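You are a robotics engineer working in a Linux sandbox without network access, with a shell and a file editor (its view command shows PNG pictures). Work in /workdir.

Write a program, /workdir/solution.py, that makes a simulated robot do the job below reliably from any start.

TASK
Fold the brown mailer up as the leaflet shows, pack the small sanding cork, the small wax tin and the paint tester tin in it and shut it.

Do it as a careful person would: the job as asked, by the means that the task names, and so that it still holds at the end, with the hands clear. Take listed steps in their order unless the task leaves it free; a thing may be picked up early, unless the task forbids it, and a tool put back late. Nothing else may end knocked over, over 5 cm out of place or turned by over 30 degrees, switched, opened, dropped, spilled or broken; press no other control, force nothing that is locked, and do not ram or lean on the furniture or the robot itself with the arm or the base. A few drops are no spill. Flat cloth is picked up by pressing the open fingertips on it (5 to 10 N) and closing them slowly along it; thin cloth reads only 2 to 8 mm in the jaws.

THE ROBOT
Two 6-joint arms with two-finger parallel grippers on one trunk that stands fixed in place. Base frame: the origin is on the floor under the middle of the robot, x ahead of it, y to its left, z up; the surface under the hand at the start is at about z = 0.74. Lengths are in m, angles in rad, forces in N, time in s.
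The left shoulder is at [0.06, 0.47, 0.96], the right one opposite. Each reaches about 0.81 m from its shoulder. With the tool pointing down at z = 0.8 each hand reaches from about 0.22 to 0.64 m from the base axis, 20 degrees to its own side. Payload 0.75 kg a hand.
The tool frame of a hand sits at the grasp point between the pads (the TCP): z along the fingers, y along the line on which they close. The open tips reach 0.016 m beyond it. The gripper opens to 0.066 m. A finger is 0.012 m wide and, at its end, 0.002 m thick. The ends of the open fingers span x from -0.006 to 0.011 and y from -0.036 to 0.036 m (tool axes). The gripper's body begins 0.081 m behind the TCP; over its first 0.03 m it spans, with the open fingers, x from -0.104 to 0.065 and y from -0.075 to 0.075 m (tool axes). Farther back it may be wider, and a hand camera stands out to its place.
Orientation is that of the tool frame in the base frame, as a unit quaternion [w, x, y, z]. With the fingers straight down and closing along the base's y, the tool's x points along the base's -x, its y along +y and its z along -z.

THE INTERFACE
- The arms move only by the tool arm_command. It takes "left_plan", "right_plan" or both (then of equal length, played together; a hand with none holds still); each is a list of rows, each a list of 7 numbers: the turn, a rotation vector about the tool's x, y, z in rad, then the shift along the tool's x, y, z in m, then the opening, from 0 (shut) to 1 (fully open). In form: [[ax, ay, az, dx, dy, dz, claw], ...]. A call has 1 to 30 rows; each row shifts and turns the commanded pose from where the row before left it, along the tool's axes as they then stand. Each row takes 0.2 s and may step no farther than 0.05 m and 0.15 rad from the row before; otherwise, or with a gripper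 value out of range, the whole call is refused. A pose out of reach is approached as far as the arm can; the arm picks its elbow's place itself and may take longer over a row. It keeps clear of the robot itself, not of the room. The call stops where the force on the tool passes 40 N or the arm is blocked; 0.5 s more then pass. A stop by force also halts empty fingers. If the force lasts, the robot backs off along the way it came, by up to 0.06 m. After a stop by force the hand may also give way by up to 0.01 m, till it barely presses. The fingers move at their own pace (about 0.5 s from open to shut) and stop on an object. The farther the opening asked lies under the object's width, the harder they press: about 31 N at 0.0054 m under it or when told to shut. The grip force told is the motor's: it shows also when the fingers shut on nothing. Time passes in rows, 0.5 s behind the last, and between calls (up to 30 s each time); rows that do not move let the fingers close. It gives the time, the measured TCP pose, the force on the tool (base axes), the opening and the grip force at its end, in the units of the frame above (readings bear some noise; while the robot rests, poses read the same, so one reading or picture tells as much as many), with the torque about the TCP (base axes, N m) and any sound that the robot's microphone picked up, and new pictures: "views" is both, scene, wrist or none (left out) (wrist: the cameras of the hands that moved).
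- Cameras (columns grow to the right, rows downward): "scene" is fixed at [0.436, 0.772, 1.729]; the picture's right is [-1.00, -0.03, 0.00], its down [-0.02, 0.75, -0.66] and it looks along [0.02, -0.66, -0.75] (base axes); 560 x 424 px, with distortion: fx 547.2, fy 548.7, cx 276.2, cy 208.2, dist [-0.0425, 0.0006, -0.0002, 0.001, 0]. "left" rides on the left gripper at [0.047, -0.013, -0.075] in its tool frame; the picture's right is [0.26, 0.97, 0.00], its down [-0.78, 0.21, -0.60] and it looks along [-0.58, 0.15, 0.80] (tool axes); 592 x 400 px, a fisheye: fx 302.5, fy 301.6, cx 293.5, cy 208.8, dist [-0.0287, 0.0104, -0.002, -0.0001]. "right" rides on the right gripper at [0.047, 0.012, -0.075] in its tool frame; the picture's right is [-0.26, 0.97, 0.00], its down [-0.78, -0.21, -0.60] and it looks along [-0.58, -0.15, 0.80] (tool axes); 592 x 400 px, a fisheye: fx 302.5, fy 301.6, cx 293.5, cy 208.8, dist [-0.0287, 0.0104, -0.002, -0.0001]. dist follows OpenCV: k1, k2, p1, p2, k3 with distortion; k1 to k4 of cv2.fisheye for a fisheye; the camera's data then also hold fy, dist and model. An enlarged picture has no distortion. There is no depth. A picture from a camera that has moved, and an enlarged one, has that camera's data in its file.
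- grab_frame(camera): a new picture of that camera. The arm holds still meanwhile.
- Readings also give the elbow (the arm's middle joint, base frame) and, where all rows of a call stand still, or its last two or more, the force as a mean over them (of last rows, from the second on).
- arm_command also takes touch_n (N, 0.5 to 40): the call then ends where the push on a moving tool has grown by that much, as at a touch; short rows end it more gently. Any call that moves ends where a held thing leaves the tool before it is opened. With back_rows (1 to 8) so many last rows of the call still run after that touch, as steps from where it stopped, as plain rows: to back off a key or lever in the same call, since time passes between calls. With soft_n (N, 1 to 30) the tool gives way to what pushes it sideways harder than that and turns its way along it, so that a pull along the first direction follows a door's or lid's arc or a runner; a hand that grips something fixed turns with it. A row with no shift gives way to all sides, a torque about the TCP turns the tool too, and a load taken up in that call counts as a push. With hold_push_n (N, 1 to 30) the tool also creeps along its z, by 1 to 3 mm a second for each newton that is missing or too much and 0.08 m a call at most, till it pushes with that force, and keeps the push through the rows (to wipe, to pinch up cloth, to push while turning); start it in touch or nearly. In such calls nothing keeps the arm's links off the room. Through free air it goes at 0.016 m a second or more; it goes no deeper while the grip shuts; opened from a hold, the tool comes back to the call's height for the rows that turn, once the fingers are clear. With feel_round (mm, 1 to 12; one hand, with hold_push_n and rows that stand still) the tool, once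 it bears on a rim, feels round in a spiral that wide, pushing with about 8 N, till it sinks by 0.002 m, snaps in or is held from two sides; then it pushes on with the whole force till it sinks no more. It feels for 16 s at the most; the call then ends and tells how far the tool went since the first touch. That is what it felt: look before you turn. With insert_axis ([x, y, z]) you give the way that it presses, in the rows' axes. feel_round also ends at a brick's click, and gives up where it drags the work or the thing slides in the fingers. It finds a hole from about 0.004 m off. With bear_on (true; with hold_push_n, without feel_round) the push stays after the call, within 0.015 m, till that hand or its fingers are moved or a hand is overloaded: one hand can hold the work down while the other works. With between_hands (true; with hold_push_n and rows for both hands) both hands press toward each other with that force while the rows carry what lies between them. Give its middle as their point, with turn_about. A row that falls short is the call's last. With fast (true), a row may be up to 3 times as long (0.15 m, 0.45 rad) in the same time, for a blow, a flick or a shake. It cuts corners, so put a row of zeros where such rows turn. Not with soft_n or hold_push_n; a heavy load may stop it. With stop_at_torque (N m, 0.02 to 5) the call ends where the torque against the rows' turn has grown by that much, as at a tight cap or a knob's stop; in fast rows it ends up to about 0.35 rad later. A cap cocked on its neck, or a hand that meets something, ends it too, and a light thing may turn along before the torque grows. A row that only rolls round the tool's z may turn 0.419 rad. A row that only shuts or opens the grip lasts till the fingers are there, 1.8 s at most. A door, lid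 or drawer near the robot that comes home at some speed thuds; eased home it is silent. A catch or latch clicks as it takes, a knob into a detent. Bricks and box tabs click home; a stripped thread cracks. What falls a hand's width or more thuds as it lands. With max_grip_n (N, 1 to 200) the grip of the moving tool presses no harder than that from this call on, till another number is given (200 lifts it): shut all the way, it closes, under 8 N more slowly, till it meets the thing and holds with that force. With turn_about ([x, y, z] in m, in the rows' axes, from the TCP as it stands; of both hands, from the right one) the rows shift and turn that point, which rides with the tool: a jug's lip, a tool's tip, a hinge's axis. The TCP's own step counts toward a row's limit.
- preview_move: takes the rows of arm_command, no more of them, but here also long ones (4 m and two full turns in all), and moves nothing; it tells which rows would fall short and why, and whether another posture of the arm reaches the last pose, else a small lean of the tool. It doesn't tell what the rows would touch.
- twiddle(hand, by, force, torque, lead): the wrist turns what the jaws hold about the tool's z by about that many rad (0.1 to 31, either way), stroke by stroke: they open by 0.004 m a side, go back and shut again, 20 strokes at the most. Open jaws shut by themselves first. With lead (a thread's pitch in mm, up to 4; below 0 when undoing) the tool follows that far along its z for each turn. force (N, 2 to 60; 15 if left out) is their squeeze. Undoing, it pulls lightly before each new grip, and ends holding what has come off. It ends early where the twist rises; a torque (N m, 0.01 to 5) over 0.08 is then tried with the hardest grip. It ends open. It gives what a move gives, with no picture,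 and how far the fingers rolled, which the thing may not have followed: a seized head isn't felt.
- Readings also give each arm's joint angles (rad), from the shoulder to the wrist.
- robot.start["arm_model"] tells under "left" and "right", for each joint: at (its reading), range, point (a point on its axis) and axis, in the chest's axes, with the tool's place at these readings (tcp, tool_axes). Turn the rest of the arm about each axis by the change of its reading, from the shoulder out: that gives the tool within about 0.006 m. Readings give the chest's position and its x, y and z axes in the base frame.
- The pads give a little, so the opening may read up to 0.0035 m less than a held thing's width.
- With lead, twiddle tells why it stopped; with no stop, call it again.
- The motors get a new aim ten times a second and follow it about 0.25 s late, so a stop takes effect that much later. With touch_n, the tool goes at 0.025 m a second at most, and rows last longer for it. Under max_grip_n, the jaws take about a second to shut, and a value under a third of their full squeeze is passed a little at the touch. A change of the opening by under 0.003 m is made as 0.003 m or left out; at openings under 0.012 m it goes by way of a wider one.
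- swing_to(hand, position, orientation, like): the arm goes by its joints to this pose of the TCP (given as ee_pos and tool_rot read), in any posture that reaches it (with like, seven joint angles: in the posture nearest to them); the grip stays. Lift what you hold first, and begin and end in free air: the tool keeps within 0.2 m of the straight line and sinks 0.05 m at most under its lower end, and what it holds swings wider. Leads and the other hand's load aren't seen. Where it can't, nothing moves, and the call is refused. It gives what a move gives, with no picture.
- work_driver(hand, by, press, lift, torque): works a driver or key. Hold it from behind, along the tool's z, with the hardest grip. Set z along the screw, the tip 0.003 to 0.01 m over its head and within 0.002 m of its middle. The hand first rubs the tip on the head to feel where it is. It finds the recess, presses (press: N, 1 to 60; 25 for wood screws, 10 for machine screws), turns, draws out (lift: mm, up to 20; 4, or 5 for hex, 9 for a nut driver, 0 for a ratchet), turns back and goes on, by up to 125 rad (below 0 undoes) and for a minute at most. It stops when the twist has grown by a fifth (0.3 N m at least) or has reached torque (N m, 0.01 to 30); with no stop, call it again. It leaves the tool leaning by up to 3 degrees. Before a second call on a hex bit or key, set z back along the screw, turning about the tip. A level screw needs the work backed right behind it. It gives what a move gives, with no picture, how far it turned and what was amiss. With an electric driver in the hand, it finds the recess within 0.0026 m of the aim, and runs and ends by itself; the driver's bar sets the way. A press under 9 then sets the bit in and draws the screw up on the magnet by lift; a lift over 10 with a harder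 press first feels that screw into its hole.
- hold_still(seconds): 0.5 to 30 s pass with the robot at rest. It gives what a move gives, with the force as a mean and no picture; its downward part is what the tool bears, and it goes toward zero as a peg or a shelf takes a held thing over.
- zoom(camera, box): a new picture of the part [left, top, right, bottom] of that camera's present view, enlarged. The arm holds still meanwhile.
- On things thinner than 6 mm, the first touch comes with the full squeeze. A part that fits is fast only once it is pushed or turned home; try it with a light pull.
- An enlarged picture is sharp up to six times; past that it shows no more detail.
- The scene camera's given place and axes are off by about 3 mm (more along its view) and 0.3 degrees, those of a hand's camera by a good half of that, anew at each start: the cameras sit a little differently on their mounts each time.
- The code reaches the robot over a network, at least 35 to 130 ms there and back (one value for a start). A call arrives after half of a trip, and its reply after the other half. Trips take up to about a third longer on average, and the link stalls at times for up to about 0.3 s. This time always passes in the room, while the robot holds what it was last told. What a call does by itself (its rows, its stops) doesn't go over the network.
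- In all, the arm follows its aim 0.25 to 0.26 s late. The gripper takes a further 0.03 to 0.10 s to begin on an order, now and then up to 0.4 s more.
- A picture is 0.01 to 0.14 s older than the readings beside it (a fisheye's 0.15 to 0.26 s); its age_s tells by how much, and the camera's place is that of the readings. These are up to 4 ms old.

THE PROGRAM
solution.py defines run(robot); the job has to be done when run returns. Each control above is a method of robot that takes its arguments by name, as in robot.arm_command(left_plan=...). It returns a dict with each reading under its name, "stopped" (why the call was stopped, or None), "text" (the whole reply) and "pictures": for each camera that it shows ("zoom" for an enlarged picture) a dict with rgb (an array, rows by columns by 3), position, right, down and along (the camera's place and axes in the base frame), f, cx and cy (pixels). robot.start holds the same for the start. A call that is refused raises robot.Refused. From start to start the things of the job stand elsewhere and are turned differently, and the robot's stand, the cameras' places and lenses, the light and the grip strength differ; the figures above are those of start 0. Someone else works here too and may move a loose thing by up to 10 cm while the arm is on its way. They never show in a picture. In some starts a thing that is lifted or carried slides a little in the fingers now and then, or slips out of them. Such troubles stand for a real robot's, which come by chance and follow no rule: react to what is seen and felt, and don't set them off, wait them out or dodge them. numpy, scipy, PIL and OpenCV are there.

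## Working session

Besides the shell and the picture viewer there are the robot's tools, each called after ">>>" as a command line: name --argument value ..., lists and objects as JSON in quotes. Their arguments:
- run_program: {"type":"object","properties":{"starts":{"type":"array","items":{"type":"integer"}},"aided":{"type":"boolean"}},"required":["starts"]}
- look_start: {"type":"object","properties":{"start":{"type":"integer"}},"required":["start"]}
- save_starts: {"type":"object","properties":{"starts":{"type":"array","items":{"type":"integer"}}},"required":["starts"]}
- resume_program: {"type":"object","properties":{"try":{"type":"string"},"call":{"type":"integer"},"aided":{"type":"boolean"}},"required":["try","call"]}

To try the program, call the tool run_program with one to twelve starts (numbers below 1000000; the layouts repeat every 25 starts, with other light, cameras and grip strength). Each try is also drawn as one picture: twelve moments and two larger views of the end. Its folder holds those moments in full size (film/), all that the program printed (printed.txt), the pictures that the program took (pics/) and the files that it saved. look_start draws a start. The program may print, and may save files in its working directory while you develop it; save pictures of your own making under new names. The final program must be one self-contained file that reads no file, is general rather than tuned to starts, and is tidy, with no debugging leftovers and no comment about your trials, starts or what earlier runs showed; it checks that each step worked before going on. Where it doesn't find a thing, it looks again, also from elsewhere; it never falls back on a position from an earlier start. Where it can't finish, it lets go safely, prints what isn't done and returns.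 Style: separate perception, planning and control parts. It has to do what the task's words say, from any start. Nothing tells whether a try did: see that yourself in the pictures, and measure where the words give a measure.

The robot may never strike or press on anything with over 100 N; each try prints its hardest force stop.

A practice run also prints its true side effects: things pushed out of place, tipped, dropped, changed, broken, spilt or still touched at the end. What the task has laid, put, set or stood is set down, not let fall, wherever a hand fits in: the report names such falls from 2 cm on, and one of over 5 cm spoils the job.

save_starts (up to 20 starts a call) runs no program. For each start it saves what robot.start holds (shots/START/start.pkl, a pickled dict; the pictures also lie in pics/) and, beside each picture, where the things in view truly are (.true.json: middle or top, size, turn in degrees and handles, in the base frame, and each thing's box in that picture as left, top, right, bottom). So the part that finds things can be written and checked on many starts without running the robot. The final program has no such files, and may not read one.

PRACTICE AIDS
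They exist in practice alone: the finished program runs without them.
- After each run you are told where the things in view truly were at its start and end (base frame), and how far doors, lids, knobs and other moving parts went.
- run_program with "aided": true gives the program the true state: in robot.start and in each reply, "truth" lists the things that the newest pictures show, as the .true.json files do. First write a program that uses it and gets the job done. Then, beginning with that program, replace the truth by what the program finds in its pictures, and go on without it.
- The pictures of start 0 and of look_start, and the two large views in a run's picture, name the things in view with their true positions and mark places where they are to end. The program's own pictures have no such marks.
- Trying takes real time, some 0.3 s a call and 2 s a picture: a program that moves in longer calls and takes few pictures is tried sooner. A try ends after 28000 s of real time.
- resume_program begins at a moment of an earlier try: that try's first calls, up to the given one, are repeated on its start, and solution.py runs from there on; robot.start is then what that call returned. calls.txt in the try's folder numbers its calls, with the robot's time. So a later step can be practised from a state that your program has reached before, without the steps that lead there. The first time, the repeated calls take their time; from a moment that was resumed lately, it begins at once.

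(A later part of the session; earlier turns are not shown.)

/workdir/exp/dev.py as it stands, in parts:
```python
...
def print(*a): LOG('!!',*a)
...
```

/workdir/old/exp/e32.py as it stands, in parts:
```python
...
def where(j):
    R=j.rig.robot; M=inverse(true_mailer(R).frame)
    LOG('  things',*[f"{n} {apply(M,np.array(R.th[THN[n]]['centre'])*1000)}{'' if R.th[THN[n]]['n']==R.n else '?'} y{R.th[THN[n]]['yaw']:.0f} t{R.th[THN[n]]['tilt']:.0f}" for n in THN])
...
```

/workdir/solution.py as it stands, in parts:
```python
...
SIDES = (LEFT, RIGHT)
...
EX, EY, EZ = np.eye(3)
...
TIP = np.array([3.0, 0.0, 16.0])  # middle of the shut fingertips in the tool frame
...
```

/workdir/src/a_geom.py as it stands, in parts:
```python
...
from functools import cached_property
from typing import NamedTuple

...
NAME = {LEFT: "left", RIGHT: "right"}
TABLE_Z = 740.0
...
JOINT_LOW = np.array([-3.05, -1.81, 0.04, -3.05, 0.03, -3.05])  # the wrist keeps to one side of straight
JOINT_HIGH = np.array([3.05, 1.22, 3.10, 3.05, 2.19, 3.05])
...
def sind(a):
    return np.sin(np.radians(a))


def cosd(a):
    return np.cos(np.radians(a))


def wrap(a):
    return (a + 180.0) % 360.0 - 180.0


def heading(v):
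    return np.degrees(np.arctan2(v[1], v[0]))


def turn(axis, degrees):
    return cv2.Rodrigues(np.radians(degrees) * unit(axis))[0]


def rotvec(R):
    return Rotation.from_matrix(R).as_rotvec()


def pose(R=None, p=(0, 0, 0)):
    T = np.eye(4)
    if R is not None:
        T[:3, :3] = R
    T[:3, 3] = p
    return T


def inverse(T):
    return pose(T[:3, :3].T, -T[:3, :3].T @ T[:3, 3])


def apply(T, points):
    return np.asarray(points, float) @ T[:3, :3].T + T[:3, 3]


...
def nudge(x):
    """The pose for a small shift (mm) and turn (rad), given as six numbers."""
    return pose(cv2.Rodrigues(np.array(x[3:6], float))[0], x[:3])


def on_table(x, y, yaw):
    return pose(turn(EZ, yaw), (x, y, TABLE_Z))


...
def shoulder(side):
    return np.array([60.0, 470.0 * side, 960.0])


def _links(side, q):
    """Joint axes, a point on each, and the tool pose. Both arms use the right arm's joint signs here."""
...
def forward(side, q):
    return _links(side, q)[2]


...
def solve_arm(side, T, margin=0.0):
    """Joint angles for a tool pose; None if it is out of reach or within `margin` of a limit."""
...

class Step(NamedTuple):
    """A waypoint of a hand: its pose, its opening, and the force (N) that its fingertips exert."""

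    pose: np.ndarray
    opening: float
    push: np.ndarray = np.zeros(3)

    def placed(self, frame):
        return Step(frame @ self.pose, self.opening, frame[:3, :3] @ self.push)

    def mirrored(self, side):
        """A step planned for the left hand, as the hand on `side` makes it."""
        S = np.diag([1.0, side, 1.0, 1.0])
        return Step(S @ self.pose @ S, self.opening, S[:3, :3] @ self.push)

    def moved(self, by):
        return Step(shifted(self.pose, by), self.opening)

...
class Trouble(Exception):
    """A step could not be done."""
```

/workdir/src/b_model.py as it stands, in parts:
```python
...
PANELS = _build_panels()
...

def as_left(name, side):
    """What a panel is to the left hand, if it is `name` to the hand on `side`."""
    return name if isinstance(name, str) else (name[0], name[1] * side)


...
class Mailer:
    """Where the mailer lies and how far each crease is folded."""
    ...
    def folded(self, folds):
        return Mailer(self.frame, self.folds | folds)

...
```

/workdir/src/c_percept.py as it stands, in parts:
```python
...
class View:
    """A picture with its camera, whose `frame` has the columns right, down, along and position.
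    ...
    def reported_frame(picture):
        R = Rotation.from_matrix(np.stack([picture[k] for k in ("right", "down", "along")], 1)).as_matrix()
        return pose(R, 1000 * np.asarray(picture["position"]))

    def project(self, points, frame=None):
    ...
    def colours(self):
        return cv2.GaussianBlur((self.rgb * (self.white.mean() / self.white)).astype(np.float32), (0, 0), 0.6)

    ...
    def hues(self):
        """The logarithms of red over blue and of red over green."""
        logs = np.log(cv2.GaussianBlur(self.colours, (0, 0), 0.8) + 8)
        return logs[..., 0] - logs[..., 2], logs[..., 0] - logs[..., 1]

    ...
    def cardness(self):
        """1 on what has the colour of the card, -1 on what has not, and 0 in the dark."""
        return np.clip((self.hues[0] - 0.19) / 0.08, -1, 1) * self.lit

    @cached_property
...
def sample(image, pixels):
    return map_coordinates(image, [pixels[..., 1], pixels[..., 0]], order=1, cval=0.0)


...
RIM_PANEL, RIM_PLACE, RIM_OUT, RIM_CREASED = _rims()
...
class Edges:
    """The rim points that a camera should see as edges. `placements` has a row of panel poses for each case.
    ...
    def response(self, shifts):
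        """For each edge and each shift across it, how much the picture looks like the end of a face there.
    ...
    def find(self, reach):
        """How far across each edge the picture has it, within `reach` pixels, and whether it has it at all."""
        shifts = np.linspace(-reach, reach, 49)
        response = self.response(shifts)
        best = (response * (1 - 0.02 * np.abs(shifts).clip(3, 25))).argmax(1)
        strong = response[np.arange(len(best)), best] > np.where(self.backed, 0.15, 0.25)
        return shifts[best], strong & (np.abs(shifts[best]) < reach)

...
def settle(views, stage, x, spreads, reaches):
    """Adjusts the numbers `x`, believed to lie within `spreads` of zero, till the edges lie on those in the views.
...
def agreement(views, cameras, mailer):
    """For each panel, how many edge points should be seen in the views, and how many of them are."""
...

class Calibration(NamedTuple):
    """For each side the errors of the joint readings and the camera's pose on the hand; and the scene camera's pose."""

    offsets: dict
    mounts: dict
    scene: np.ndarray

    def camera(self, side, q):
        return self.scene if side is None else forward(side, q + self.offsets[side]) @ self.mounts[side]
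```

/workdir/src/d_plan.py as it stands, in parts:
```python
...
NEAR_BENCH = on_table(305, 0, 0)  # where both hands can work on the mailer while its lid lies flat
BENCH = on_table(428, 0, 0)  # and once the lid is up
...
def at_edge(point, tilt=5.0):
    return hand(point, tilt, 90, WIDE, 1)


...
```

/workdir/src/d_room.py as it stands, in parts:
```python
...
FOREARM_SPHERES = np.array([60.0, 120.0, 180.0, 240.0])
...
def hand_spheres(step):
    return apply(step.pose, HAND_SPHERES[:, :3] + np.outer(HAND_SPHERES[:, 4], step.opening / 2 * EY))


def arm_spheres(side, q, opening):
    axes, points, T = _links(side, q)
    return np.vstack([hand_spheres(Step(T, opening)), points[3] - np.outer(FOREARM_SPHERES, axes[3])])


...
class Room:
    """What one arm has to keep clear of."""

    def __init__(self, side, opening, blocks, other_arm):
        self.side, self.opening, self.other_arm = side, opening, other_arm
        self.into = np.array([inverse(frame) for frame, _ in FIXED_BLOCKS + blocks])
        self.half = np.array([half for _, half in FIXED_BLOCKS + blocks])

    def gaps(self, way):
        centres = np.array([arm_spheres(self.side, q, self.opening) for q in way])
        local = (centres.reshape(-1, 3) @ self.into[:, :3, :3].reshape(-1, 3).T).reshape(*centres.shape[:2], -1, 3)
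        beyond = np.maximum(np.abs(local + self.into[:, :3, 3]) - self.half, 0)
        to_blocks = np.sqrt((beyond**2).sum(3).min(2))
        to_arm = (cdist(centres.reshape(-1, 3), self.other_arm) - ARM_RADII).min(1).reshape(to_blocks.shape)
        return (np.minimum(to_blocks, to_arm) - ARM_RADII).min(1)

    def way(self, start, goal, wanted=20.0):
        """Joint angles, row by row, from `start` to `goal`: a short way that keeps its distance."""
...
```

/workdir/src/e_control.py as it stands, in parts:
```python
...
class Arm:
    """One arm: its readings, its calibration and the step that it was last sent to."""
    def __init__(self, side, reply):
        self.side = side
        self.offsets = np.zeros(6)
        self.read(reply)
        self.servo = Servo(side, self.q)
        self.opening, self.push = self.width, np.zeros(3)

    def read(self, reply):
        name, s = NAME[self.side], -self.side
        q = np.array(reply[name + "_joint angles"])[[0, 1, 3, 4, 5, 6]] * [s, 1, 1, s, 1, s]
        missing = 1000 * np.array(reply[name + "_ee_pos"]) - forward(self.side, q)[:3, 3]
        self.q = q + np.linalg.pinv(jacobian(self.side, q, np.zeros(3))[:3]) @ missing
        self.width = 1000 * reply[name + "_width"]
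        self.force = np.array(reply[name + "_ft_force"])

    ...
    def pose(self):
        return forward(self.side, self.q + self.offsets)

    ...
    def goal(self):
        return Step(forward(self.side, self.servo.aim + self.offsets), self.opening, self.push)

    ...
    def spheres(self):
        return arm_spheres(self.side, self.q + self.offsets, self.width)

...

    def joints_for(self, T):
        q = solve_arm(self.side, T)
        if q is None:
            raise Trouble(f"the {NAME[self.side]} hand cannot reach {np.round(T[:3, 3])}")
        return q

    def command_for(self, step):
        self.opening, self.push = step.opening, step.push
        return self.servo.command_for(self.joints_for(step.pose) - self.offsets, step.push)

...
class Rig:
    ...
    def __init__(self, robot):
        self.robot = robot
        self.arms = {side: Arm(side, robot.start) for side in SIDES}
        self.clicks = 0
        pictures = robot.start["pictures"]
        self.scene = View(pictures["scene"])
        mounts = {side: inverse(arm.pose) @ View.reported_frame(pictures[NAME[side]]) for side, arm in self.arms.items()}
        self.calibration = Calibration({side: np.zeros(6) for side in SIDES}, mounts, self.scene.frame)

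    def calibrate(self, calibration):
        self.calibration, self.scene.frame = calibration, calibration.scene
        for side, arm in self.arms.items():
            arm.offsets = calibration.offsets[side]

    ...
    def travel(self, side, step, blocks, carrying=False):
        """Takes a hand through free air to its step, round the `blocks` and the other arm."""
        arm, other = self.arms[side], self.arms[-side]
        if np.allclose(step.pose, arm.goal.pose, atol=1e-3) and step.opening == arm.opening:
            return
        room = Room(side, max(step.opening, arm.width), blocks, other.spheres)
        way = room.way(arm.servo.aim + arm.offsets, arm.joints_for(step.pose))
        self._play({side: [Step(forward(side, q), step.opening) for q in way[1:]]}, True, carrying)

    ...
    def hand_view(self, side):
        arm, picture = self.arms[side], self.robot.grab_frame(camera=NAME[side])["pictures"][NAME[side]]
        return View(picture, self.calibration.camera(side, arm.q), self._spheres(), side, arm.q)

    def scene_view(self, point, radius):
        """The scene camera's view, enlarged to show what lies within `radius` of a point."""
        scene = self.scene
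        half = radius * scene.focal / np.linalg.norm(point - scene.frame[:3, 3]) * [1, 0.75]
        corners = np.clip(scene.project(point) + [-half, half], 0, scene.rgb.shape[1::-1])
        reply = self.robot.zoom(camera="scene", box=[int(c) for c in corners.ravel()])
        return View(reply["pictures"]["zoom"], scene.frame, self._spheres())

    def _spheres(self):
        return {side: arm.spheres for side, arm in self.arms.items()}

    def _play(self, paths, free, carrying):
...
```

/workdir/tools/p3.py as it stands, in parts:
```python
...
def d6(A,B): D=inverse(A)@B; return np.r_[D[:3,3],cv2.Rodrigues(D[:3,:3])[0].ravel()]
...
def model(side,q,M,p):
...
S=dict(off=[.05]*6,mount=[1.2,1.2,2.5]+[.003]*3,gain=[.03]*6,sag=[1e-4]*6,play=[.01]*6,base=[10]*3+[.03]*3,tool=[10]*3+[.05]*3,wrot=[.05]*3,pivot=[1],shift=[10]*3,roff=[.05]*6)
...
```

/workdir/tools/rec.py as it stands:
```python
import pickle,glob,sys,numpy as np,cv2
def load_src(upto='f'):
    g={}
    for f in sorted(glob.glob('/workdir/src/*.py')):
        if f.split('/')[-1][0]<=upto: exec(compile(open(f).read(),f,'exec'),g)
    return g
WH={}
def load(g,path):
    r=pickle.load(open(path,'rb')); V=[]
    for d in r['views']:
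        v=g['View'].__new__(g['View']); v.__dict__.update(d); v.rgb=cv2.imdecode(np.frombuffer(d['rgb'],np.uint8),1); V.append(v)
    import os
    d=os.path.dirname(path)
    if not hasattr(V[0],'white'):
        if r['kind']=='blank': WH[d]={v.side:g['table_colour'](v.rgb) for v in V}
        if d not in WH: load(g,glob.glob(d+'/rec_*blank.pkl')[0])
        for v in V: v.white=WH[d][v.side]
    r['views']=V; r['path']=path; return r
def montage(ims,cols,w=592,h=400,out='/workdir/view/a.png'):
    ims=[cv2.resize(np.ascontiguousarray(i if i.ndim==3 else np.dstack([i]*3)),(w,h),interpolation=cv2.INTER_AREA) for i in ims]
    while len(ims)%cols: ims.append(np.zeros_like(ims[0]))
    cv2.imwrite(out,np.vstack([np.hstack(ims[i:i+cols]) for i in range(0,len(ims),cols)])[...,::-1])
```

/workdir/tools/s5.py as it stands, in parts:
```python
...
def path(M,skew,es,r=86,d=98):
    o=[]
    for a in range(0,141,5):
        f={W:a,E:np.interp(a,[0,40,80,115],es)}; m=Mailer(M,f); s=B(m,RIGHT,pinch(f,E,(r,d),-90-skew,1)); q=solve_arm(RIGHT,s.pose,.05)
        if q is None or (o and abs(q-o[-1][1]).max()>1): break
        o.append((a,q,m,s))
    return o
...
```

```bash
cd /workdir; cat > /tmp/q.py <<'E'
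import sys; sys.path.insert(0,'/workdir/tools')
from p3 import *
S.update(off=[.004,.008,.006]+[.05]*3,mount=[1.5,1.5,2]+[.0025]*3,base=[7,4,1,.005,.005,.015])
keys=['off','mount','base']
for run in sorted({o['run'] for o in O}):
  for side in SIDES:
    V=[o for o in O if o['run']==run and o['side']==side]; M=V[0]['cal0'][1][side]
    if len(V)<8: continue
    sig=np.concatenate([S[k] for k in keys]+[[3,3,1]*2]); cuts=[6,12,18]
    def Bm(x,o): b=x[18+3*o['k']:]; return o['frame']@pose(turn(EZ,b[2]),(*b[:2],0))@inverse(o['frame'])
    P=lambda x: dict(zip(keys,np.split(x,cuts)))
    err=lambda x: np.array([o['W']@d6(Bm(x,o)@o['C'],model(side,o['q'],M,P(x))) for o in V])
    r=least_squares(lambda x:np.r_[x/sig,err(x).ravel()],np.zeros(len(sig)),x_scale=sig,max_nfev=6); x=r.x
    Mt=M@nudge(x[6:12]); tip=lambda C,Mt=Mt: apply(C@inverse(Mt),TIP)
    res=np.array([tip(model(side,o['q'],M,P(x)))-tip(Bm(x,o)@o['C']) for o in V])
    q=solve_arm(side,at_edge(np.array([78,139,0])).mirrored(side).placed(NEAR_BENCH).pose)
    f=lambda x: apply(inverse(Bm(x,V[-1])),tip(model(side,q,M,P(x)),M@nudge(x[6:12])))
    J=np.array([f(x+d*sig*1e-3)-f(x) for d in np.eye(len(x))]).T/sig/1e-3
    print(run,side,'%.0f'%(2*r.cost),'tip res',np.sqrt((res**2).mean(0)),'post',np.sqrt(np.diag(J@np.linalg.inv(r.jac.T@r.jac)@J.T)),'mount',x[6:9],'true',Mt[:3,3],'told',M[:3,3])
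E
python3 /tmp/q.py
```

```text
100 1 73 tip res [0.2 0.4 0.4] post [0.2 0.3 0.3] mount [ 0.1 -3.1  4.1] true [ 46.6 -11.6 -71.4] told [ 46.6 -11.7 -76.6]
100 -1 39 tip res [0.3 0.3 0.2] post [0.2 0.2 0.3] mount [-0.2  0.9  0.1] true [ 47.5  11.8 -76.3] told [ 48.3  12.2 -75.8]
104 1 54 tip res [0.4 0.5 0.3] post [0.2 0.2 0.3] mount [ 0.2 -0.7  0.3] true [ 48.1 -13.3 -75.9] told [ 47.7 -13.4 -76.5]
104 -1 107 tip res [0.5 0.6 0.5] post [0.2 0.2 0.3] mount [ 1.  -2.1  0.2] true [ 47.5  14.4 -74.6] told [ 46.3  13.  -76. ]
111 1 137 tip res [0.3 0.6 0.5] post [0.2 0.2 0.3] mount [-2.6 -0.5  3.9] true [ 44.3 -14.  -72.5] told [ 46.9 -12.  -76. ]
111 -1 93 tip res [0.4 0.6 0.5] post [0.1 0.2 0.3] mount [ 2.2 -1.7  5.3] true [ 45.5  13.9 -70.2] told [ 47.8  12.2 -75.5]
113 1 63 tip res [0.3 0.4 0.5] post [0.2 0.2 0.3] mount [0.1 2.6 4.9] true [ 43.8 -10.9 -73.5] told [ 48.5 -12.3 -75.9]
113 -1 69 tip res [0.4 0.3 0.4] post [0.2 0.2 0.3] mount [ 3.4 -0.9  1.6] true [ 45.6  14.8 -74.1] told [ 46.7  11.6 -75.9]
117 1 52 tip res [0.3 0.3 0.4] post [0.2 0.2 0.3] mount [-0.6 -0.2  3.3] true [ 46.4 -12.9 -73.8] told [ 48.3 -12.8 -76.6]
117 -1 75 tip res [0.5 0.6 0.5] post [0.2 0.2 0.3] mount [-0.3 -0.3  0.1] true [ 46.2  12.  -75.6] told [ 45.9  12.2 -75.8]
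122 1 75 tip res [0.3 0.3 0.4] post [0.2 0.3 0.3] mount [ 0.6 -2.2  3.4] true [ 46.3 -11.2 -72.6] told [ 46.3 -11.8 -76.6]
122 -1 64 tip res [0.4 0.4 0.5] post [0.2 0.2 0.3] mount [0.7 1.3 0.9] true [ 46.3  12.8 -75.8] told [ 48.1  12.6 -75.8]
```

```bash
cd /workdir && cat >> /tmp/q.py <<'E'
    if run in('100','111','113'):
        v=[v for v in load(g,glob.glob(f'runs/057_start{run}/rec_*blank.pkl')[0])['views'] if v.side==side][0]
        for j in (-1,1):
            p=v.project(np.array([(xx,j*yy,16) for xx in(-2.5,8.5) for yy in(33,35)]),Mt); c=p.mean(0).round().astype(int)-25
            im=cv2.resize(v.rgb[c[1]:c[1]+50,c[0]:c[0]+50],(250,250),interpolation=cv2.INTER_CUBIC)
            for a in p: cv2.circle(im,tuple(((a-c+.5)*5).astype(int).tolist()),2,(255,0,0),-1)
            globals().setdefault('IM',[]).append(im)
montage(IM,6,250,250)
E
python3 /tmp/q.py >/dev/null
```

```text
(no output)
```

View /workdir/view/a.png

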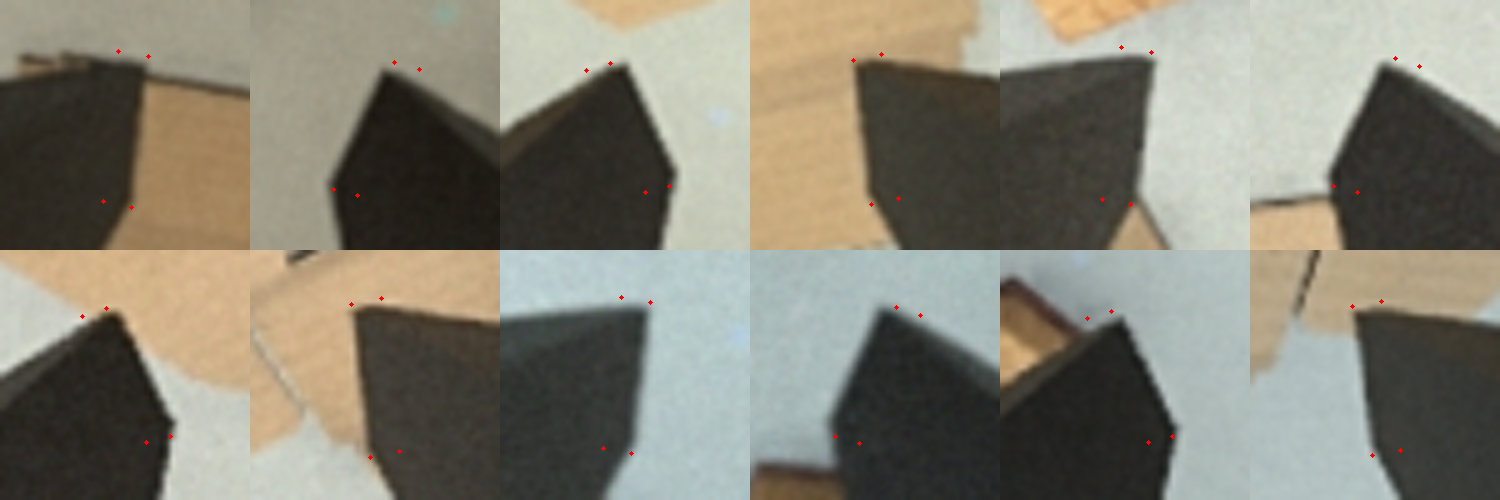

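```bash
cd /workdir && cat tools/ed.py && python3 - <<'E'
def sub(f,*pairs):
    s=open(f).read()
    for a,b in zip(pairs[::2],pairs[1::2]):
        assert s.count(a)==1,(f,a,s.count(a)); s=s.replace(a,b)
    open(f,'w').write(s)
sub('src/a_geom.py','''class Step(NamedTuple):''','''class Linkage(NamedTuple):
    """An arm as it truly is: its camera's pose on the hand, the errors of its joint readings, and that of its base."""

    side: int
    mount: np.ndarray
    offsets: np.ndarray = np.zeros(6)
    base: np.ndarray = np.eye(4)

    def tool(self, q):
        return self.base @ forward(self.side, q + self.offsets)

    def joints(self, T):
        q = solve_arm(self.side, inverse(self.base) @ T)
        if q is None or np.any(q - self.offsets > JOINT_HIGH) or np.any(q - self.offsets < JOINT_LOW):
            raise Trouble(f"the {NAME[self.side]} hand cannot reach {np.round(T[:3, 3])}")
        return q - self.offsets


class Step(NamedTuple):''')
s=open('src/c_percept.py').read()
s=s[:s.index('class Calibration')]+'''# ---- finding the mailer


def place_of(frame):
    return np.array([*frame[:2, 3], heading(frame[:3, 0])])


ALL_PLACES = np.mgrid[180:640:23, -420:260:23, -180:180:12].reshape(3, -1).T


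def rough_frame(views, mailer, anywhere):
    """The frame in which the mailer best covers what looks like card: near where it is thought to be, or anywhere."""
    T = Mailer(np.eye(4), mailer.folds).placements()[RIM_PANEL]
    points = np.einsum("nij,nj->ni", T[:, :3, :3], RIM_PLACE - 3 * RIM_OUT) + T[:, :3, 3]
    thought = place_of(mailer.frame)

    def cover(places, every):
        (x, y, yaw), (u, v, z) = np.moveaxis(places[..., None], -2, 0), points[::every].T
        world = np.stack([x + u * cosd(yaw) - v * sind(yaw), y + u * sind(yaw) + v * cosd(yaw), TABLE_Z + z + 0 * x], -1)
        card = np.array([sample(view.cardness, view.project(world)) for view in views])
        return np.minimum(card, 2 * card).mean((0, -1)) - np.abs(wrap(places[..., 2] - thought[2])) / 9000

    places = thought[None]
    if anywhere:
        places = np.vstack([places, ALL_PLACES[np.argsort(-cover(ALL_PLACES, 29))[:20]]])
    for step in (12, 12, 6, 6, 3, 3, 1.5):
        around = places[:, None] + step * np.array(list(product((0, -1, 1), (0, -1, 1), (0, -0.4, 0.4))))
        scores = cover(around, 5)
        places = around[np.arange(len(places)), scores.argmax(1)]
    return on_table(*places[scores.max(1).argmax()])


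def search_fold(views, mailer, name):
    """The angle of a crease at which the panels that it carries show the most edges."""
    carried = [k for k, other in enumerate(PANELS) if hangs_on(other, name)]
    others = [k for k in range(len(PANELS)) if k not in carried]
    rims = np.flatnonzero(np.isin(RIM_PANEL, carried) & ~RIM_CREASED)
    angles = np.arange(-24, 140, 1.0 if len(carried) > 3 else 2.0)
    placements = np.array([mailer.folded({name: angle}).placements() for angle in angles])
    every = 1 + len(rims) // 90
    scores = -np.abs(angles - mailer.folds[name]) / 15
    for view in views:
        edges = Edges(view, view.frame, placements, rims[::every], others)
        strength = edges.response(np.arange(-2.0, 3.0)).max(1)
        scores += every * np.bincount(edges.case, np.clip(strength / 0.25 - np.where(edges.backed, 0.5, 1), -1, 1), len(angles))
    return angles[scores.argmax()]


def refine_mailer(views, mailer, loose):
    """The mailer that fits the edges best, near the one given; and for each panel its `agreement` with them."""
    folds = [12.0 if name in loose else 4.0 for name in PANELS]
    spreads = np.r_[10, 10, 0.7, 0.01, 0.01, 0.1, folds, np.tile(np.repeat([0.4, 0.002], 3), len(views))]

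    def unpack(x):
        place, folds, errors = np.split(x, [6, 6 + len(PANELS)])
        return (Mailer(mailer.frame @ nudge(place), {name: mailer.folds[name] + d for name, d in zip(PANELS, folds)}),
                [view.frame @ nudge(error) for view, error in zip(views, errors.reshape(-1, 6))])

    def stage(x):
        fitted, cameras = unpack(x)
        return zip(cameras, [fitted.placements()] * len(views))

    fitted, cameras = unpack(settle(views, stage, 0 * spreads, spreads, (10, 6, 4, 3)))
    return fitted, agreement(views, cameras, fitted)


def fit_mailer(views, expected, loose):
    """The mailer as the views show it, or None. The creases named in `loose` may be far from what is expected."""
    for anywhere in (False, True):
        mailer = Mailer(rough_frame(views, expected, anywhere), expected.folds)
        mailer, (due, seen) = refine_mailer(views, mailer, loose)
        for doubtful in (loose, ()):
            before = mailer
            for name, lacking in zip(PANELS, due - 1.6 * seen):
                if name in doubtful or (lacking > 3 and name != "floor"):
                    mailer = mailer.folded({name: search_fold(views, mailer, name)})
            if mailer is not before:
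                mailer, (due, seen) = refine_mailer(views, mailer, loose)
        if seen.sum() > max(0.7 * due.sum(), 60):
            return Mailer(on_table(*place_of(mailer.frame)), mailer.folds)
    return None


# ---- calibration


def sight_blank(view, frame):
    """The camera pose, in the frame of the flat blank, from which it looks as in this view; or None."""
    blank, camera = Mailer(np.eye(4)), inverse(frame) @ view.frame
    rims = np.flatnonzero(~RIM_CREASED)[::3]
    inside, outside = (RIM_PLACE[rims] + d * RIM_OUT[rims] for d in (-5, 5))

    def cover(camera):
        return (sample(view.cardness, view.project(inside, camera)) - sample(view.cardness, view.project(outside, camera))).sum()

    if view.side is None:
        camera = inverse(rough_frame([view], Mailer(frame), False)) @ view.frame
    else:
        camera = max((camera @ nudge([0, 0, 0, *turns]) for turns in product(np.arange(-4, 5) * 0.04, repeat=3)), key=cover)
    spreads = np.repeat([15.0, 0.06], 3)
    camera = camera @ nudge(settle([view], lambda x: [(camera @ nudge(x), blank.placements())], np.zeros(6), spreads,
                                   (24, 24, 16, 10, 6, 4, 3)))
    due, seen = agreement([view], [camera], blank).sum(1)
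    return camera if seen > max(0.65 * due, 80) else None


def find_blank(views):
    """The frame of the flat blank, as well as uncalibrated cameras tell it; or None."""
    frame = rough_frame(views, Mailer(BENCH), True)
    return frame if sum(sight_blank(view, frame) is not None for view in views) >= 2 else None


class Calibration(NamedTuple):
    arms: dict
    scene: np.ndarray

    def camera(self, side, q):
        return self.scene if side is None else self.arms[side].tool(q) @ self.arms[side].mount


class Calibrator:
    """Works out how the arms and cameras truly stand from views of the flat blank."""

    ARM_SPREADS = np.array([[1.5, 1.5, 3, 0.003, 0.003, 0.003],  # the camera on the hand
                            [0.004, 0.008, 0.006, 0.05, 0.05, 0.05],  # the joints
                            [7, 4, 1, 0.005, 0.005, 0.015]])  # the base
    SCENE_SPREADS = np.array([3, 3, 6, 0.006, 0.006, 0.006])
    BLANK_SPREADS = np.array([30, 30, 0.01, 1e-4, 1e-4, 0.2])
    SIGHTING_NOISE = np.repeat([0.2, 0.001], 3)

    def __init__(self, reported):
        self.reported, self.frames, self.sightings = reported, [], []

    def _calibration(self, x):
        arms = {}
        for (side, arm), (mount, offsets, base) in zip(self.reported.arms.items(), x[:36].reshape(2, 3, 6)):
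            at_shoulder = pose(p=shoulder(side))
            arms[side] = Linkage(side, arm.mount @ nudge(mount), offsets, at_shoulder @ nudge(base) @ inverse(at_shoulder))
        return Calibration(arms, self.reported.scene @ nudge(x[36:42]))

    def _add(self, view, frame):
        camera, flat = sight_blank(view, frame), Mailer(np.eye(4)).placements()
        if camera is not None:
            edges = Edges(view, camera, flat[None])
            slopes = np.array([edges.moved(camera @ nudge(dx), flat) for dx in 1e-4 * np.eye(6)])[:, edges.find(2.5)[1]] / 1e-4
            weight = np.linalg.cholesky(np.linalg.inv(np.linalg.inv(slopes @ slopes.T) + np.diag(self.SIGHTING_NOISE**2))).T
            self.sightings.append((view.side, view.q, len(self.frames) - 1, inverse(camera), weight))

    def refined(self, views, frame):
        """The calibration that fits these views, with the blank at about `frame`, and all earlier ones."""
        self.frames.append(frame)
        for view in views:
            self._add(view, frame)
        spreads = np.concatenate([*self.ARM_SPREADS, *self.ARM_SPREADS, self.SCENE_SPREADS] + [self.BLANK_SPREADS] * len(self.frames))

        def misfits(x):
            calibration = self._calibration(x)
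            blanks = [inverse(frame @ nudge(error)) for frame, error in zip(self.frames, x[42:].reshape(-1, 6))]
            return np.array([weight @ as_nudge(seen @ blanks[k] @ calibration.camera(side, q))
                             for side, q, k, seen, weight in self.sightings]).reshape(-1, 6)

        x, trust = 0 * spreads, 1.0
        for tolerance in (30, 10, 6, 6):
            x = least_squares(lambda x: np.r_[x / spreads, (trust * misfits(x)).ravel()], x, x_scale=spreads, max_nfev=6).x
            trust = 1 / np.hypot(1, np.linalg.norm(misfits(x), axis=1, keepdims=True) / tolerance)
        return self._calibration(x)


'''
open('src/c_percept.py','w').write(s)
sub('src/a_geom.py','from typing','from itertools import product\nfrom typing','''def on_table(x''','''def as_nudge(T):
    return np.r_[T[:3, 3], rotvec(T[:3, :3])]


def on_table(x''')
sub('src/b_model.py','''def as_left(''','''def hangs_on(name, other):
    return name is not None and (name == other or hangs_on(PANELS[name].parent, other))


def as_left(''')
sub('src/d_room.py','''def arm_spheres(side, q, opening):
    axes, points, T = _links(side, q)
    return np.vstack([hand_spheres(Step(T, opening)), points[3] - np.outer(FOREARM_SPHERES, axes[3])])''','''def arm_spheres(linkage, q, opening):
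    axes, points, T = _links(linkage.side, q + linkage.offsets)
    return apply(linkage.base, np.vstack([hand_spheres(Step(T, opening)), points[3] - np.outer(FOREARM_SPHERES, axes[3])]))''',
'''    def __init__(self, side, opening, blocks, other_arm):
        self.side, self.opening, self.other_arm = side, opening, other_arm''','''    def __init__(self, linkage, opening, blocks, other_arm):
        self.linkage, self.opening, self.other_arm = linkage, opening, other_arm''','arm_spheres(self.side, q','arm_spheres(self.linkage, q')
sub('src/e_control.py','''        self.offsets = np.zeros(6)
        self.read(reply)
''','''        self.read(reply)
        self.linkage = Linkage(side, inverse(forward(side, self.q)) @ View.reported_frame(reply["pictures"][NAME[side]]))
''','forward(self.side, self.q + self.offsets)','self.linkage.tool(self.q)','forward(self.side, self.servo.aim + self.offsets)','self.linkage.tool(self.servo.aim)',
'arm_spheres(self.side, self.q + self.offsets, self.width)','arm_spheres(self.linkage, self.q, self.width)',
'''    def joints_for(self, T):
        q = solve_arm(self.side, T)
        if q is None:
            raise Trouble(f"the {NAME[self.side]} hand cannot reach {np.round(T[:3, 3])}")
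        return q

''','','self.joints_for(step.pose) - self.offsets','self.linkage.joints(step.pose)',
'''        pictures = robot.start["pictures"]
        self.scene = View(pictures["scene"])
        mounts = {side: inverse(arm.pose) @ View.reported_frame(pictures[NAME[side]]) for side, arm in self.arms.items()}
        self.calibration = Calibration({side: np.zeros(6) for side in SIDES}, mounts, self.scene.frame)
''','''        self.scene = View(robot.start["pictures"]["scene"])
        self.whites = {}
        self.calibration = Calibration({side: arm.linkage for side, arm in self.arms.items()}, self.scene.frame)
''','arm.offsets = calibration.offsets[side]','arm.linkage = calibration.arms[side]',
'Room(side, max','Room(arm.linkage, max','room.way(arm.servo.aim + arm.offsets, arm.joints_for(step.pose))','room.way(arm.servo.aim, arm.linkage.joints(step.pose))',
'Step(forward(side, q), step.opening) for q in way','Step(arm.linkage.tool(q), step.opening) for q in way',
'''        arm, picture = self.arms[side], self.robot.grab_frame(camera=NAME[side])["pictures"][NAME[side]]
        return View(picture, self.calibration.camera(side, arm.q), self._spheres(), side, arm.q)
''','''        return self._view(self.robot.grab_frame(camera=NAME[side])["pictures"][NAME[side]], side, self.arms[side].q)
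''','''        return View(reply["pictures"]["zoom"], scene.frame, self._spheres())

    def _spheres(self):
        return {side: arm.spheres for side, arm in self.arms.items()}
''','''        return self._view(reply["pictures"]["zoom"], None, None)

    def _view(self, picture, side, q):
        spheres = {arm.side: arm.spheres for arm in self.arms.values()}
        view = View(picture, self.calibration.camera(side, q), self.whites.get(side), spheres, side, q)
        self.whites[side] = view.white
        return view
''','                arm.joints_for(step.pose)','                arm.linkage.joints(step.pose)')
E
cat > tools/p5.py <<'E'
# calibrate from recordings -> /tmp/cal_RUN.pkl
import sys,time; sys.path.insert(0,'/workdir/tools')
from rec import *
g=load_src(); globals().update(g)
np.set_printoptions(precision=1,suppress=True,linewidth=200)
for d in sorted(sum([glob.glob('/workdir/runs/'+a+'*') for a in sys.argv[1:]],[])):
    b=load(g,glob.glob(d+'/rec_*blank.pkl')[0]); t=time.time(); F=find_blank(b['views']); t=time.time()-t
    print(d[-12:],'blank',F is not None and place_of(F)-place_of(b['frame']),'%.1fs'%t,end=' ')
    c=b['cal']; C=Calibrator(Calibration({s:Linkage(s,c[1][s]) for s in SIDES},c[2]) if len(c)==3 else Calibration({s:Linkage(*c[0][s]) for s in SIDES},c[1]))
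    for k,p in enumerate(sorted(glob.glob(d+'/rec_*cal.pkl'))):
        r=load(g,p); t=time.time()
        if k:
            F=r['frame']
            for v in r['views']: v.frame=cal.camera(v.side,v.q)
        cal=C.refined(r['views'],F); t=time.time()-t
        for v in r['views']: v.frame=cal.camera(v.side,v.q)
        m=fit_mailer(r['views'][:3],Mailer(F),[])
        print('|',len(C.sightings),len(r['views']),'%.1fs'%t,m and place_of(m.frame)-place_of(r['frame']),end=' ')
    print(); pickle.dump(({s:tuple(a) for s,a in cal.arms.items()},cal.scene),open('/tmp/cal_'+d.split('/')[-1]+'.pkl','wb'))
E
time OMP_NUM_THREADS=1 python3 tools/p5.py 057
```

```text
def sub(f,a,b,n=1):
    f='/workdir/'+f; s=open(f).read(); assert s.count(a)>=1,(f,a); assert n==0 or s.count(a)==n,(f,a,s.count(a)); open(f,'w').write(s.replace(a,b))
057_start100 blank False 0.8s Traceback (most recent call last):
  File "/workdir/tools/p5.py", line 15, in <module>
    cal=C.refined(r['views'],F); t=time.time()-t
  File "/workdir/src/c_percept.py", line 362, in refined
    self._add(view, frame)
    ~~~~~~~~~^^^^^^^^^^^^^
  File "/workdir/src/c_percept.py", line 351, in _add
    camera, flat = sight_blank(view, frame), Mailer(np.eye(4)).placements()
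                   ~~~~~~~~~~~^^^^^^^^^^^^^
  File "/workdir/src/c_percept.py", line 298, in sight_blank
    blank, camera = Mailer(np.eye(4)), inverse(frame) @ view.frame
                                       ~~~~~~~^^^^^^^
  File "/workdir/src/a_geom.py", line 70, in inverse
    return pose(T[:3, :3].T, -T[:3, :3].T @ T[:3, 3])
                ~^^^^^^^^
TypeError: 'NoneType' object is not subscriptable

real	0m1.498s
user	0m1.195s
sys	0m0.190s
```

```bash
cd /workdir && cat >> tools/rec.py <<'E'
def overlay(g,v,mailer,camera=None,base=None):
    im=(v.rgb if base is None else base).copy(); e=g['Edges'](v,v.frame if camera is None else camera,mailer.placements()[None]); f=e.find(2.5)[1]
    for p,ok in zip(e.pixels,f): cv2.circle(im,(int(p[0]*4+.5),int(p[1]*4+.5)),4,(0,160,255) if ok else (255,0,0),-1,cv2.LINE_AA,2)
    return im
E
cat > /tmp/q.py <<'E'
import sys,time; sys.path.insert(0,'/workdir/tools')
from rec import *
g=load_src(); globals().update(g)
np.set_printoptions(precision=1,suppress=True,linewidth=200)
b=load(g,glob.glob('runs/057_start100/rec_*blank.pkl')[0]); V=b['views']
F=rough_frame(V,Mailer(BENCH),True); print(place_of(F),place_of(b['frame']),[v.white for v in V])
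montage([overlay(g,v,Mailer(F)) for v in V]+[(v.cardness*127+128).astype(np.uint8) for v in V],3,444,300)
E
python3 /tmp/q.py
```

```text
[ 374.5 -211.5  123.6] [ 345. -193.    5.] [array([165., 161., 141.]), array([198., 201., 182.]), array([202., 205., 183.])]
```

View /workdir/view/a.png

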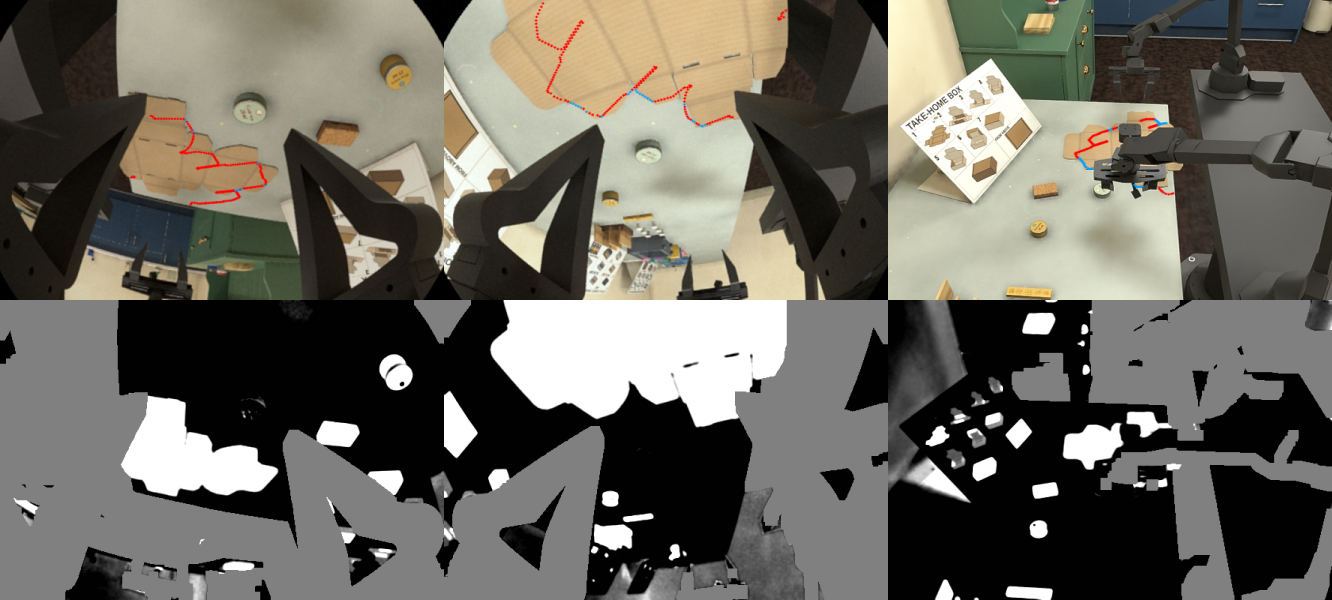

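```bash
cd /workdir && cat > tools/ed.py <<'E'
def sub(f,*pairs):
    f='/workdir/'+f; s=open(f).read()
    for a,b in zip(pairs[::2],pairs[1::2]):
        assert s.count(a)==1,(f,a,s.count(a)); s=s.replace(a,b)
    open(f,'w').write(s)
E
python3 - <<'E'
import sys; sys.path.insert(0,'tools'); from ed import sub
sub('src/c_percept.py','''        """1 on what has the colour of the card, -1 on what has not, and 0 in the dark."""
        return np.clip((self.hues[0] - 0.19) / 0.08, -1, 1) * self.lit
''','''        """1 on what has the colour of the card, -1 on what is pale, and 0 in the dark."""
        pale = self.colours[..., 0] > 0.55 * np.percentile(self.colours[::4, ::4, 0], 80)
        return np.clip((self.hues[0] - 0.19) / 0.08, -1.0 * pale, 1) * self.lit
''','''    points = np.einsum("nij,nj->ni", T[:, :3, :3], RIM_PLACE - 3 * RIM_OUT) + T[:, :3, 3]
    thought''','''    thought''','''    def cover(places, every):
        (x, y, yaw), (u, v, z) = np.moveaxis(places[..., None], -2, 0), points[::every].T
        world = np.stack([x + u * cosd(yaw) - v * sind(yaw), y + u * sind(yaw) + v * cosd(yaw), TABLE_Z + z + 0 * x], -1)
        card = np.array([sample(view.cardness, view.project(world)) for view in views])
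        return np.minimum(card, 2 * card).mean((0, -1)) - np.abs(wrap(places[..., 2] - thought[2])) / 9000
''','''    def card_at(places, every, beyond):
        points = np.einsum("nij,nj->ni", T[:, :3, :3], RIM_PLACE + beyond * RIM_OUT) + T[:, :3, 3]
        (x, y, yaw), (u, v, z) = np.moveaxis(places[..., None], -2, 0), points[::every].T
        world = np.stack([x + u * cosd(yaw) - v * sind(yaw), y + u * sind(yaw) + v * cosd(yaw), TABLE_Z + z + 0 * x], -1)
        return np.array([sample(view.cardness, view.project(world)) for view in views])

    def cover(places, every, slack):
        inside, outside = card_at(places, every, -slack), card_at(places, every, slack)
        scores = np.minimum(inside, 2 * inside) + 3 * inside.clip(0) * (-outside).clip(0)
        return scores.mean((0, -1)) - np.abs(wrap(places[..., 2] - thought[2])) / 9000
''','cover(ALL_PLACES, 29))[:20]','cover(ALL_PLACES, 17, 14))[:20]','cover(around, 5)','cover(around, 5, max(step * 0.7, 3))',
'''    frame = rough_frame(views, Mailer(BENCH), True)
    return frame if sum(sight_blank(view, frame) is not None for view in views) >= 2 else None
''','''    for view in sorted(views, key=lambda view: view.side is not None):
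        frame = rough_frame([view], Mailer(BENCH), True)
        if sight_blank(view, frame) is not None:
            return frame
    return None
''')
E
cat > /tmp/q.py <<'E'
import sys,time,json; sys.path.insert(0,'/workdir/tools')
from rec import *
g=load_src(); globals().update(g)
np.set_printoptions(precision=0,suppress=True,linewidth=200)
for s in range(25):
    t=json.load(open(f'shots/{s}/pics/000_scene.true.json')); t=t if isinstance(t,list) else t.get('things',t)
    m=[x for x in t if x['name']=='brown mailer'][0]; F=on_table(m['centre'][0]*1000,m['centre'][1]*1000,m['yaw']+90)
    S=pickle.load(open(f'shots/{s}/start.pkl','rb')); arms={sd:Arm(sd,S).spheres for sd in SIDES}; o=[]
    for c,sd in (('scene',None),('right',-1)):
        G=find_blank([View(S['pictures'][c],None,None,arms,sd)]); o.append(G is not None and place_of(G)-place_of(F))
    print(s,*o,end=' | ')
E
export OMP_NUM_THREADS=1; (python3 /tmp/q.py > /tmp/o1.txt &) ; time python3 tools/p5.py 057; sleep 20; cat /tmp/o1.txt
```

```text
057_start100 blank [ 5.  -9.  -0.2] 0.5s | 13 13 2.6s [ 0.7  2.1 -0.2] | 26 13 3.4s [ 1.   1.2 -0.4] 
057_start104 blank [ 2.5 -5.   0.6] 0.4s | 13 13 2.7s [-5.4  0.2  0.2] | 26 13 3.4s [-3.7 -0.9 -0.2] 
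057_start108 blank [ 1.   2.  -0.4] 0.5s | 12 12 2.5s [-2.1 -1.5  0.1] 
057_start111 blank [4.5 2.5 0. ] 0.4s | 13 13 3.0s [7.  4.8 0.3] | 26 13 3.9s [5.3 3.7 0.6] 
057_start113 blank [-3.  -1.   0.6] 0.5s | 13 13 2.7s [-0.2 -0.3 -0. ] | 26 13 3.8s [ 0.3 -1.7 -0.2] 
057_start117 blank [ 5.5 -7.   0. ] 0.4s | 13 13 2.5s [0.5 1.1 0.2] | 26 13 3.6s [ 0.8 -0.6 -0.1] 
057_start122 blank [-16.5 -14.5   1.8] 1.0s | 12 12 2.4s [1.2 2.1 0.2] | 25 13 3.4s [1.4 1.5 0.2] 
057_start123 blank [7.5 2.5 0. ] 0.4s | 10 10 2.0s [ 1.2  1.1 -0.2] 
0 [ 4. -4.  0.] [ 8.  4. -1.] | 1 [ 6.  0. -1.] [ 24. -28.  -1.] | 2 [ 0. -2. -0.] [ 12. -10.   0.] | 3 [-2.  2.  1.] [ 6. -8. -6.] | 4 [ 0. -5.  1.] [ 4. 26. -4.] | 5 [-2. -0.  1.] [11. -2. -0.] | 6 [-1.  2. -0.] [-10.   6.  -6.] | 7 [12.  8.  0.] [ 2. 15. -3.] | 8 [5. 4. 0.] [8. 6. 1.] | 9 [2. 6. 0.] [ 8. 30. -3.] | 10 [-6. 10.  0.] [-4. -2. -1.] | 11 [1. 2. 0.] [ -2. -16.   4.] | 12 [6. 1. 0.] [-11.  14.   2.] | 13 [-1. -6.  0.] [-0. 10.  2.] | 14 [ 8.  4. -1.] [ 12. -24.  -4.] | 15 [-0. -0.  1.] [1. 8. 0.] | 16 [ 8. -0.  1.] [20. -8. -2.] | 17 [-4.  0.  1.] [11.  0. -2.] | 18 [ 4. -7.  0.] [-4. 19. -3.] | 19 [-4. -2.  1.] [ -0. -20.   1.] | 20 [ 0. -1. -0.] [16.  0.  3.] | 21 [ 4.  2. -1.] [ 2. 12. -1.] | 22 [ 4. -6.  1.] [16. -1.  1.] | 23 [ 0. -4.  1.] [ 8. -4. -1.] | 24 [ 4. -2.  0.] [-8. 24. -2.] | 
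real	0m56.227s
user	0m55.049s
sys	0m0.803s
```

```bash
cd /workdir && cat > tools/p6.py <<'E'
# evaluate fit_mailer on recordings: p6.py RUNPREFIX...
import sys,time,os; sys.path.insert(0,'/workdir/tools')
from rec import *
from multiprocessing import Pool
g=load_src(); globals().update(g)
np.set_printoptions(precision=1,suppress=True,linewidth=200)
def short(n): return n if isinstance(n,str) else ''.join(w[0] for w in n[0].split())+'LR'[n[1]<0]
def get(p):
    r=load(g,p); f='/tmp/cal_'+p.split('/')[-2]+'.pkl'
    if '/057' in p:
        a,sc=pickle.load(open(f,'rb')); cal=Calibration({s:Linkage(*a[s]) for s in SIDES},sc)
        for v in r['views']: v.frame=cal.camera(v.side,v.q)
        r['views']=[v for v in r['views'] if v.side not in r['holds']]
    return r
def one(p):
    r=get(p); t=time.time(); m=fit_mailer(r['views'],Mailer(*r['prior']),r['loose']); t=time.time()-t
    if m is None: return p,None,None,t
    e=place_of(m.frame)-place_of(r['frame']); e[2]=wrap(e[2])
    return p,e,{k:(m.folds[k],r['folds'][k],k in r['loose']) for k in PANELS},t
if __name__=='__main__':
  ALL={}
  for d in sorted(sum([glob.glob('/workdir/runs/'+a+'*') for a in sys.argv[1:]],[])):
    with Pool(2) as P: R=P.map(one,sorted(glob.glob(d+'/rec_*fit.pkl')))
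    E=np.array([e for _,e,_,_ in R if e is not None]); mid=np.median(E,0)
    print('==',d[-12:],len(R),'gauge',mid,'sd',E.std(0),'%.1fs'%np.mean([r[3] for r in R]))
    for p,e,f,t in R:
        if e is None: print('  ',p[-12:-8],'NONE'); continue
        for k,(a,b,l) in f.items(): ALL.setdefault(short(k),[]).append(a-b)
        bad=' '.join(f'{short(k)}{"*"*l}={a:.0f}({b:.0f})' for k,(a,b,l) in f.items() if abs(a-b)>(3 if k in('front','back','lid') else 5))
        if bad or (abs(e-mid)>[2,2,1.2]).any(): print('  ',p[-12:-8],e-mid,bad)
  print(*[f'{k}:{np.median(v):.1f}/{np.percentile(np.abs(v),90):.1f}' for k,v in ALL.items()])
E
export OMP_NUM_THREADS=1; time python3 tools/p6.py 057
```

```text
== 057_start100 11 gauge [ 0.9  1.  -0.4] sd [0.2 0.3 0.1] 0.3smultiprocessing.pool.RemoteTraceback: 
"""
Traceback (most recent call last):
  File "/workdir/tools/p6.py", line 16, in one
    r=get(p); t=time.time(); m=fit_mailer(r['views'],Mailer(*r['prior']),r['loose']); t=time.time()-t
                               ~~~~~~~~~~^^^^^^^^^^^^^^^^^^^^^^^^^^^^^^^^^^^^^^^^^^^
  File "/workdir/src/c_percept.py", line 290, in fit_mailer
    mailer = mailer.folded({name: search_fold(views, mailer, name)})
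                                  ~~~~~~~~~~~^^^^^^^^^^^^^^^^^^^^^
  File "/workdir/src/c_percept.py", line 257, in search_fold
    edges = Edges(view, view.frame, placements, rims[::every], others)
  File "/workdir/src/c_percept.py", line 135, in __init__
    seen = view.shows(pixels) & (hits.min(0) > 0.999) & ~(backed & RIM_CREASED[rim]) & (sample(view.lit, pixels) > 0.9)
                                 ~~~~~~~~^^^
ValueError: zero-size array to reduction operation minimum which has no identity
"""

The above exception was the direct cause of the following exception:

Traceback (most recent call last):
  File "/workdir/tools/p6.py", line 23, in <module>
    with Pool(2) as P: R=P.map(one,sorted(glob.glob(d+'/rec_*fit.pkl')))
                         ~~~~~^^^^^^^^^^^^^^^^^^^^^^^^^^^^^^^^^^^^^^^^^^
ValueError: zero-size array to reduction operation minimum which has no identity

real	0m17.807s
user	0m33.123s
sys	0m0.557s
```

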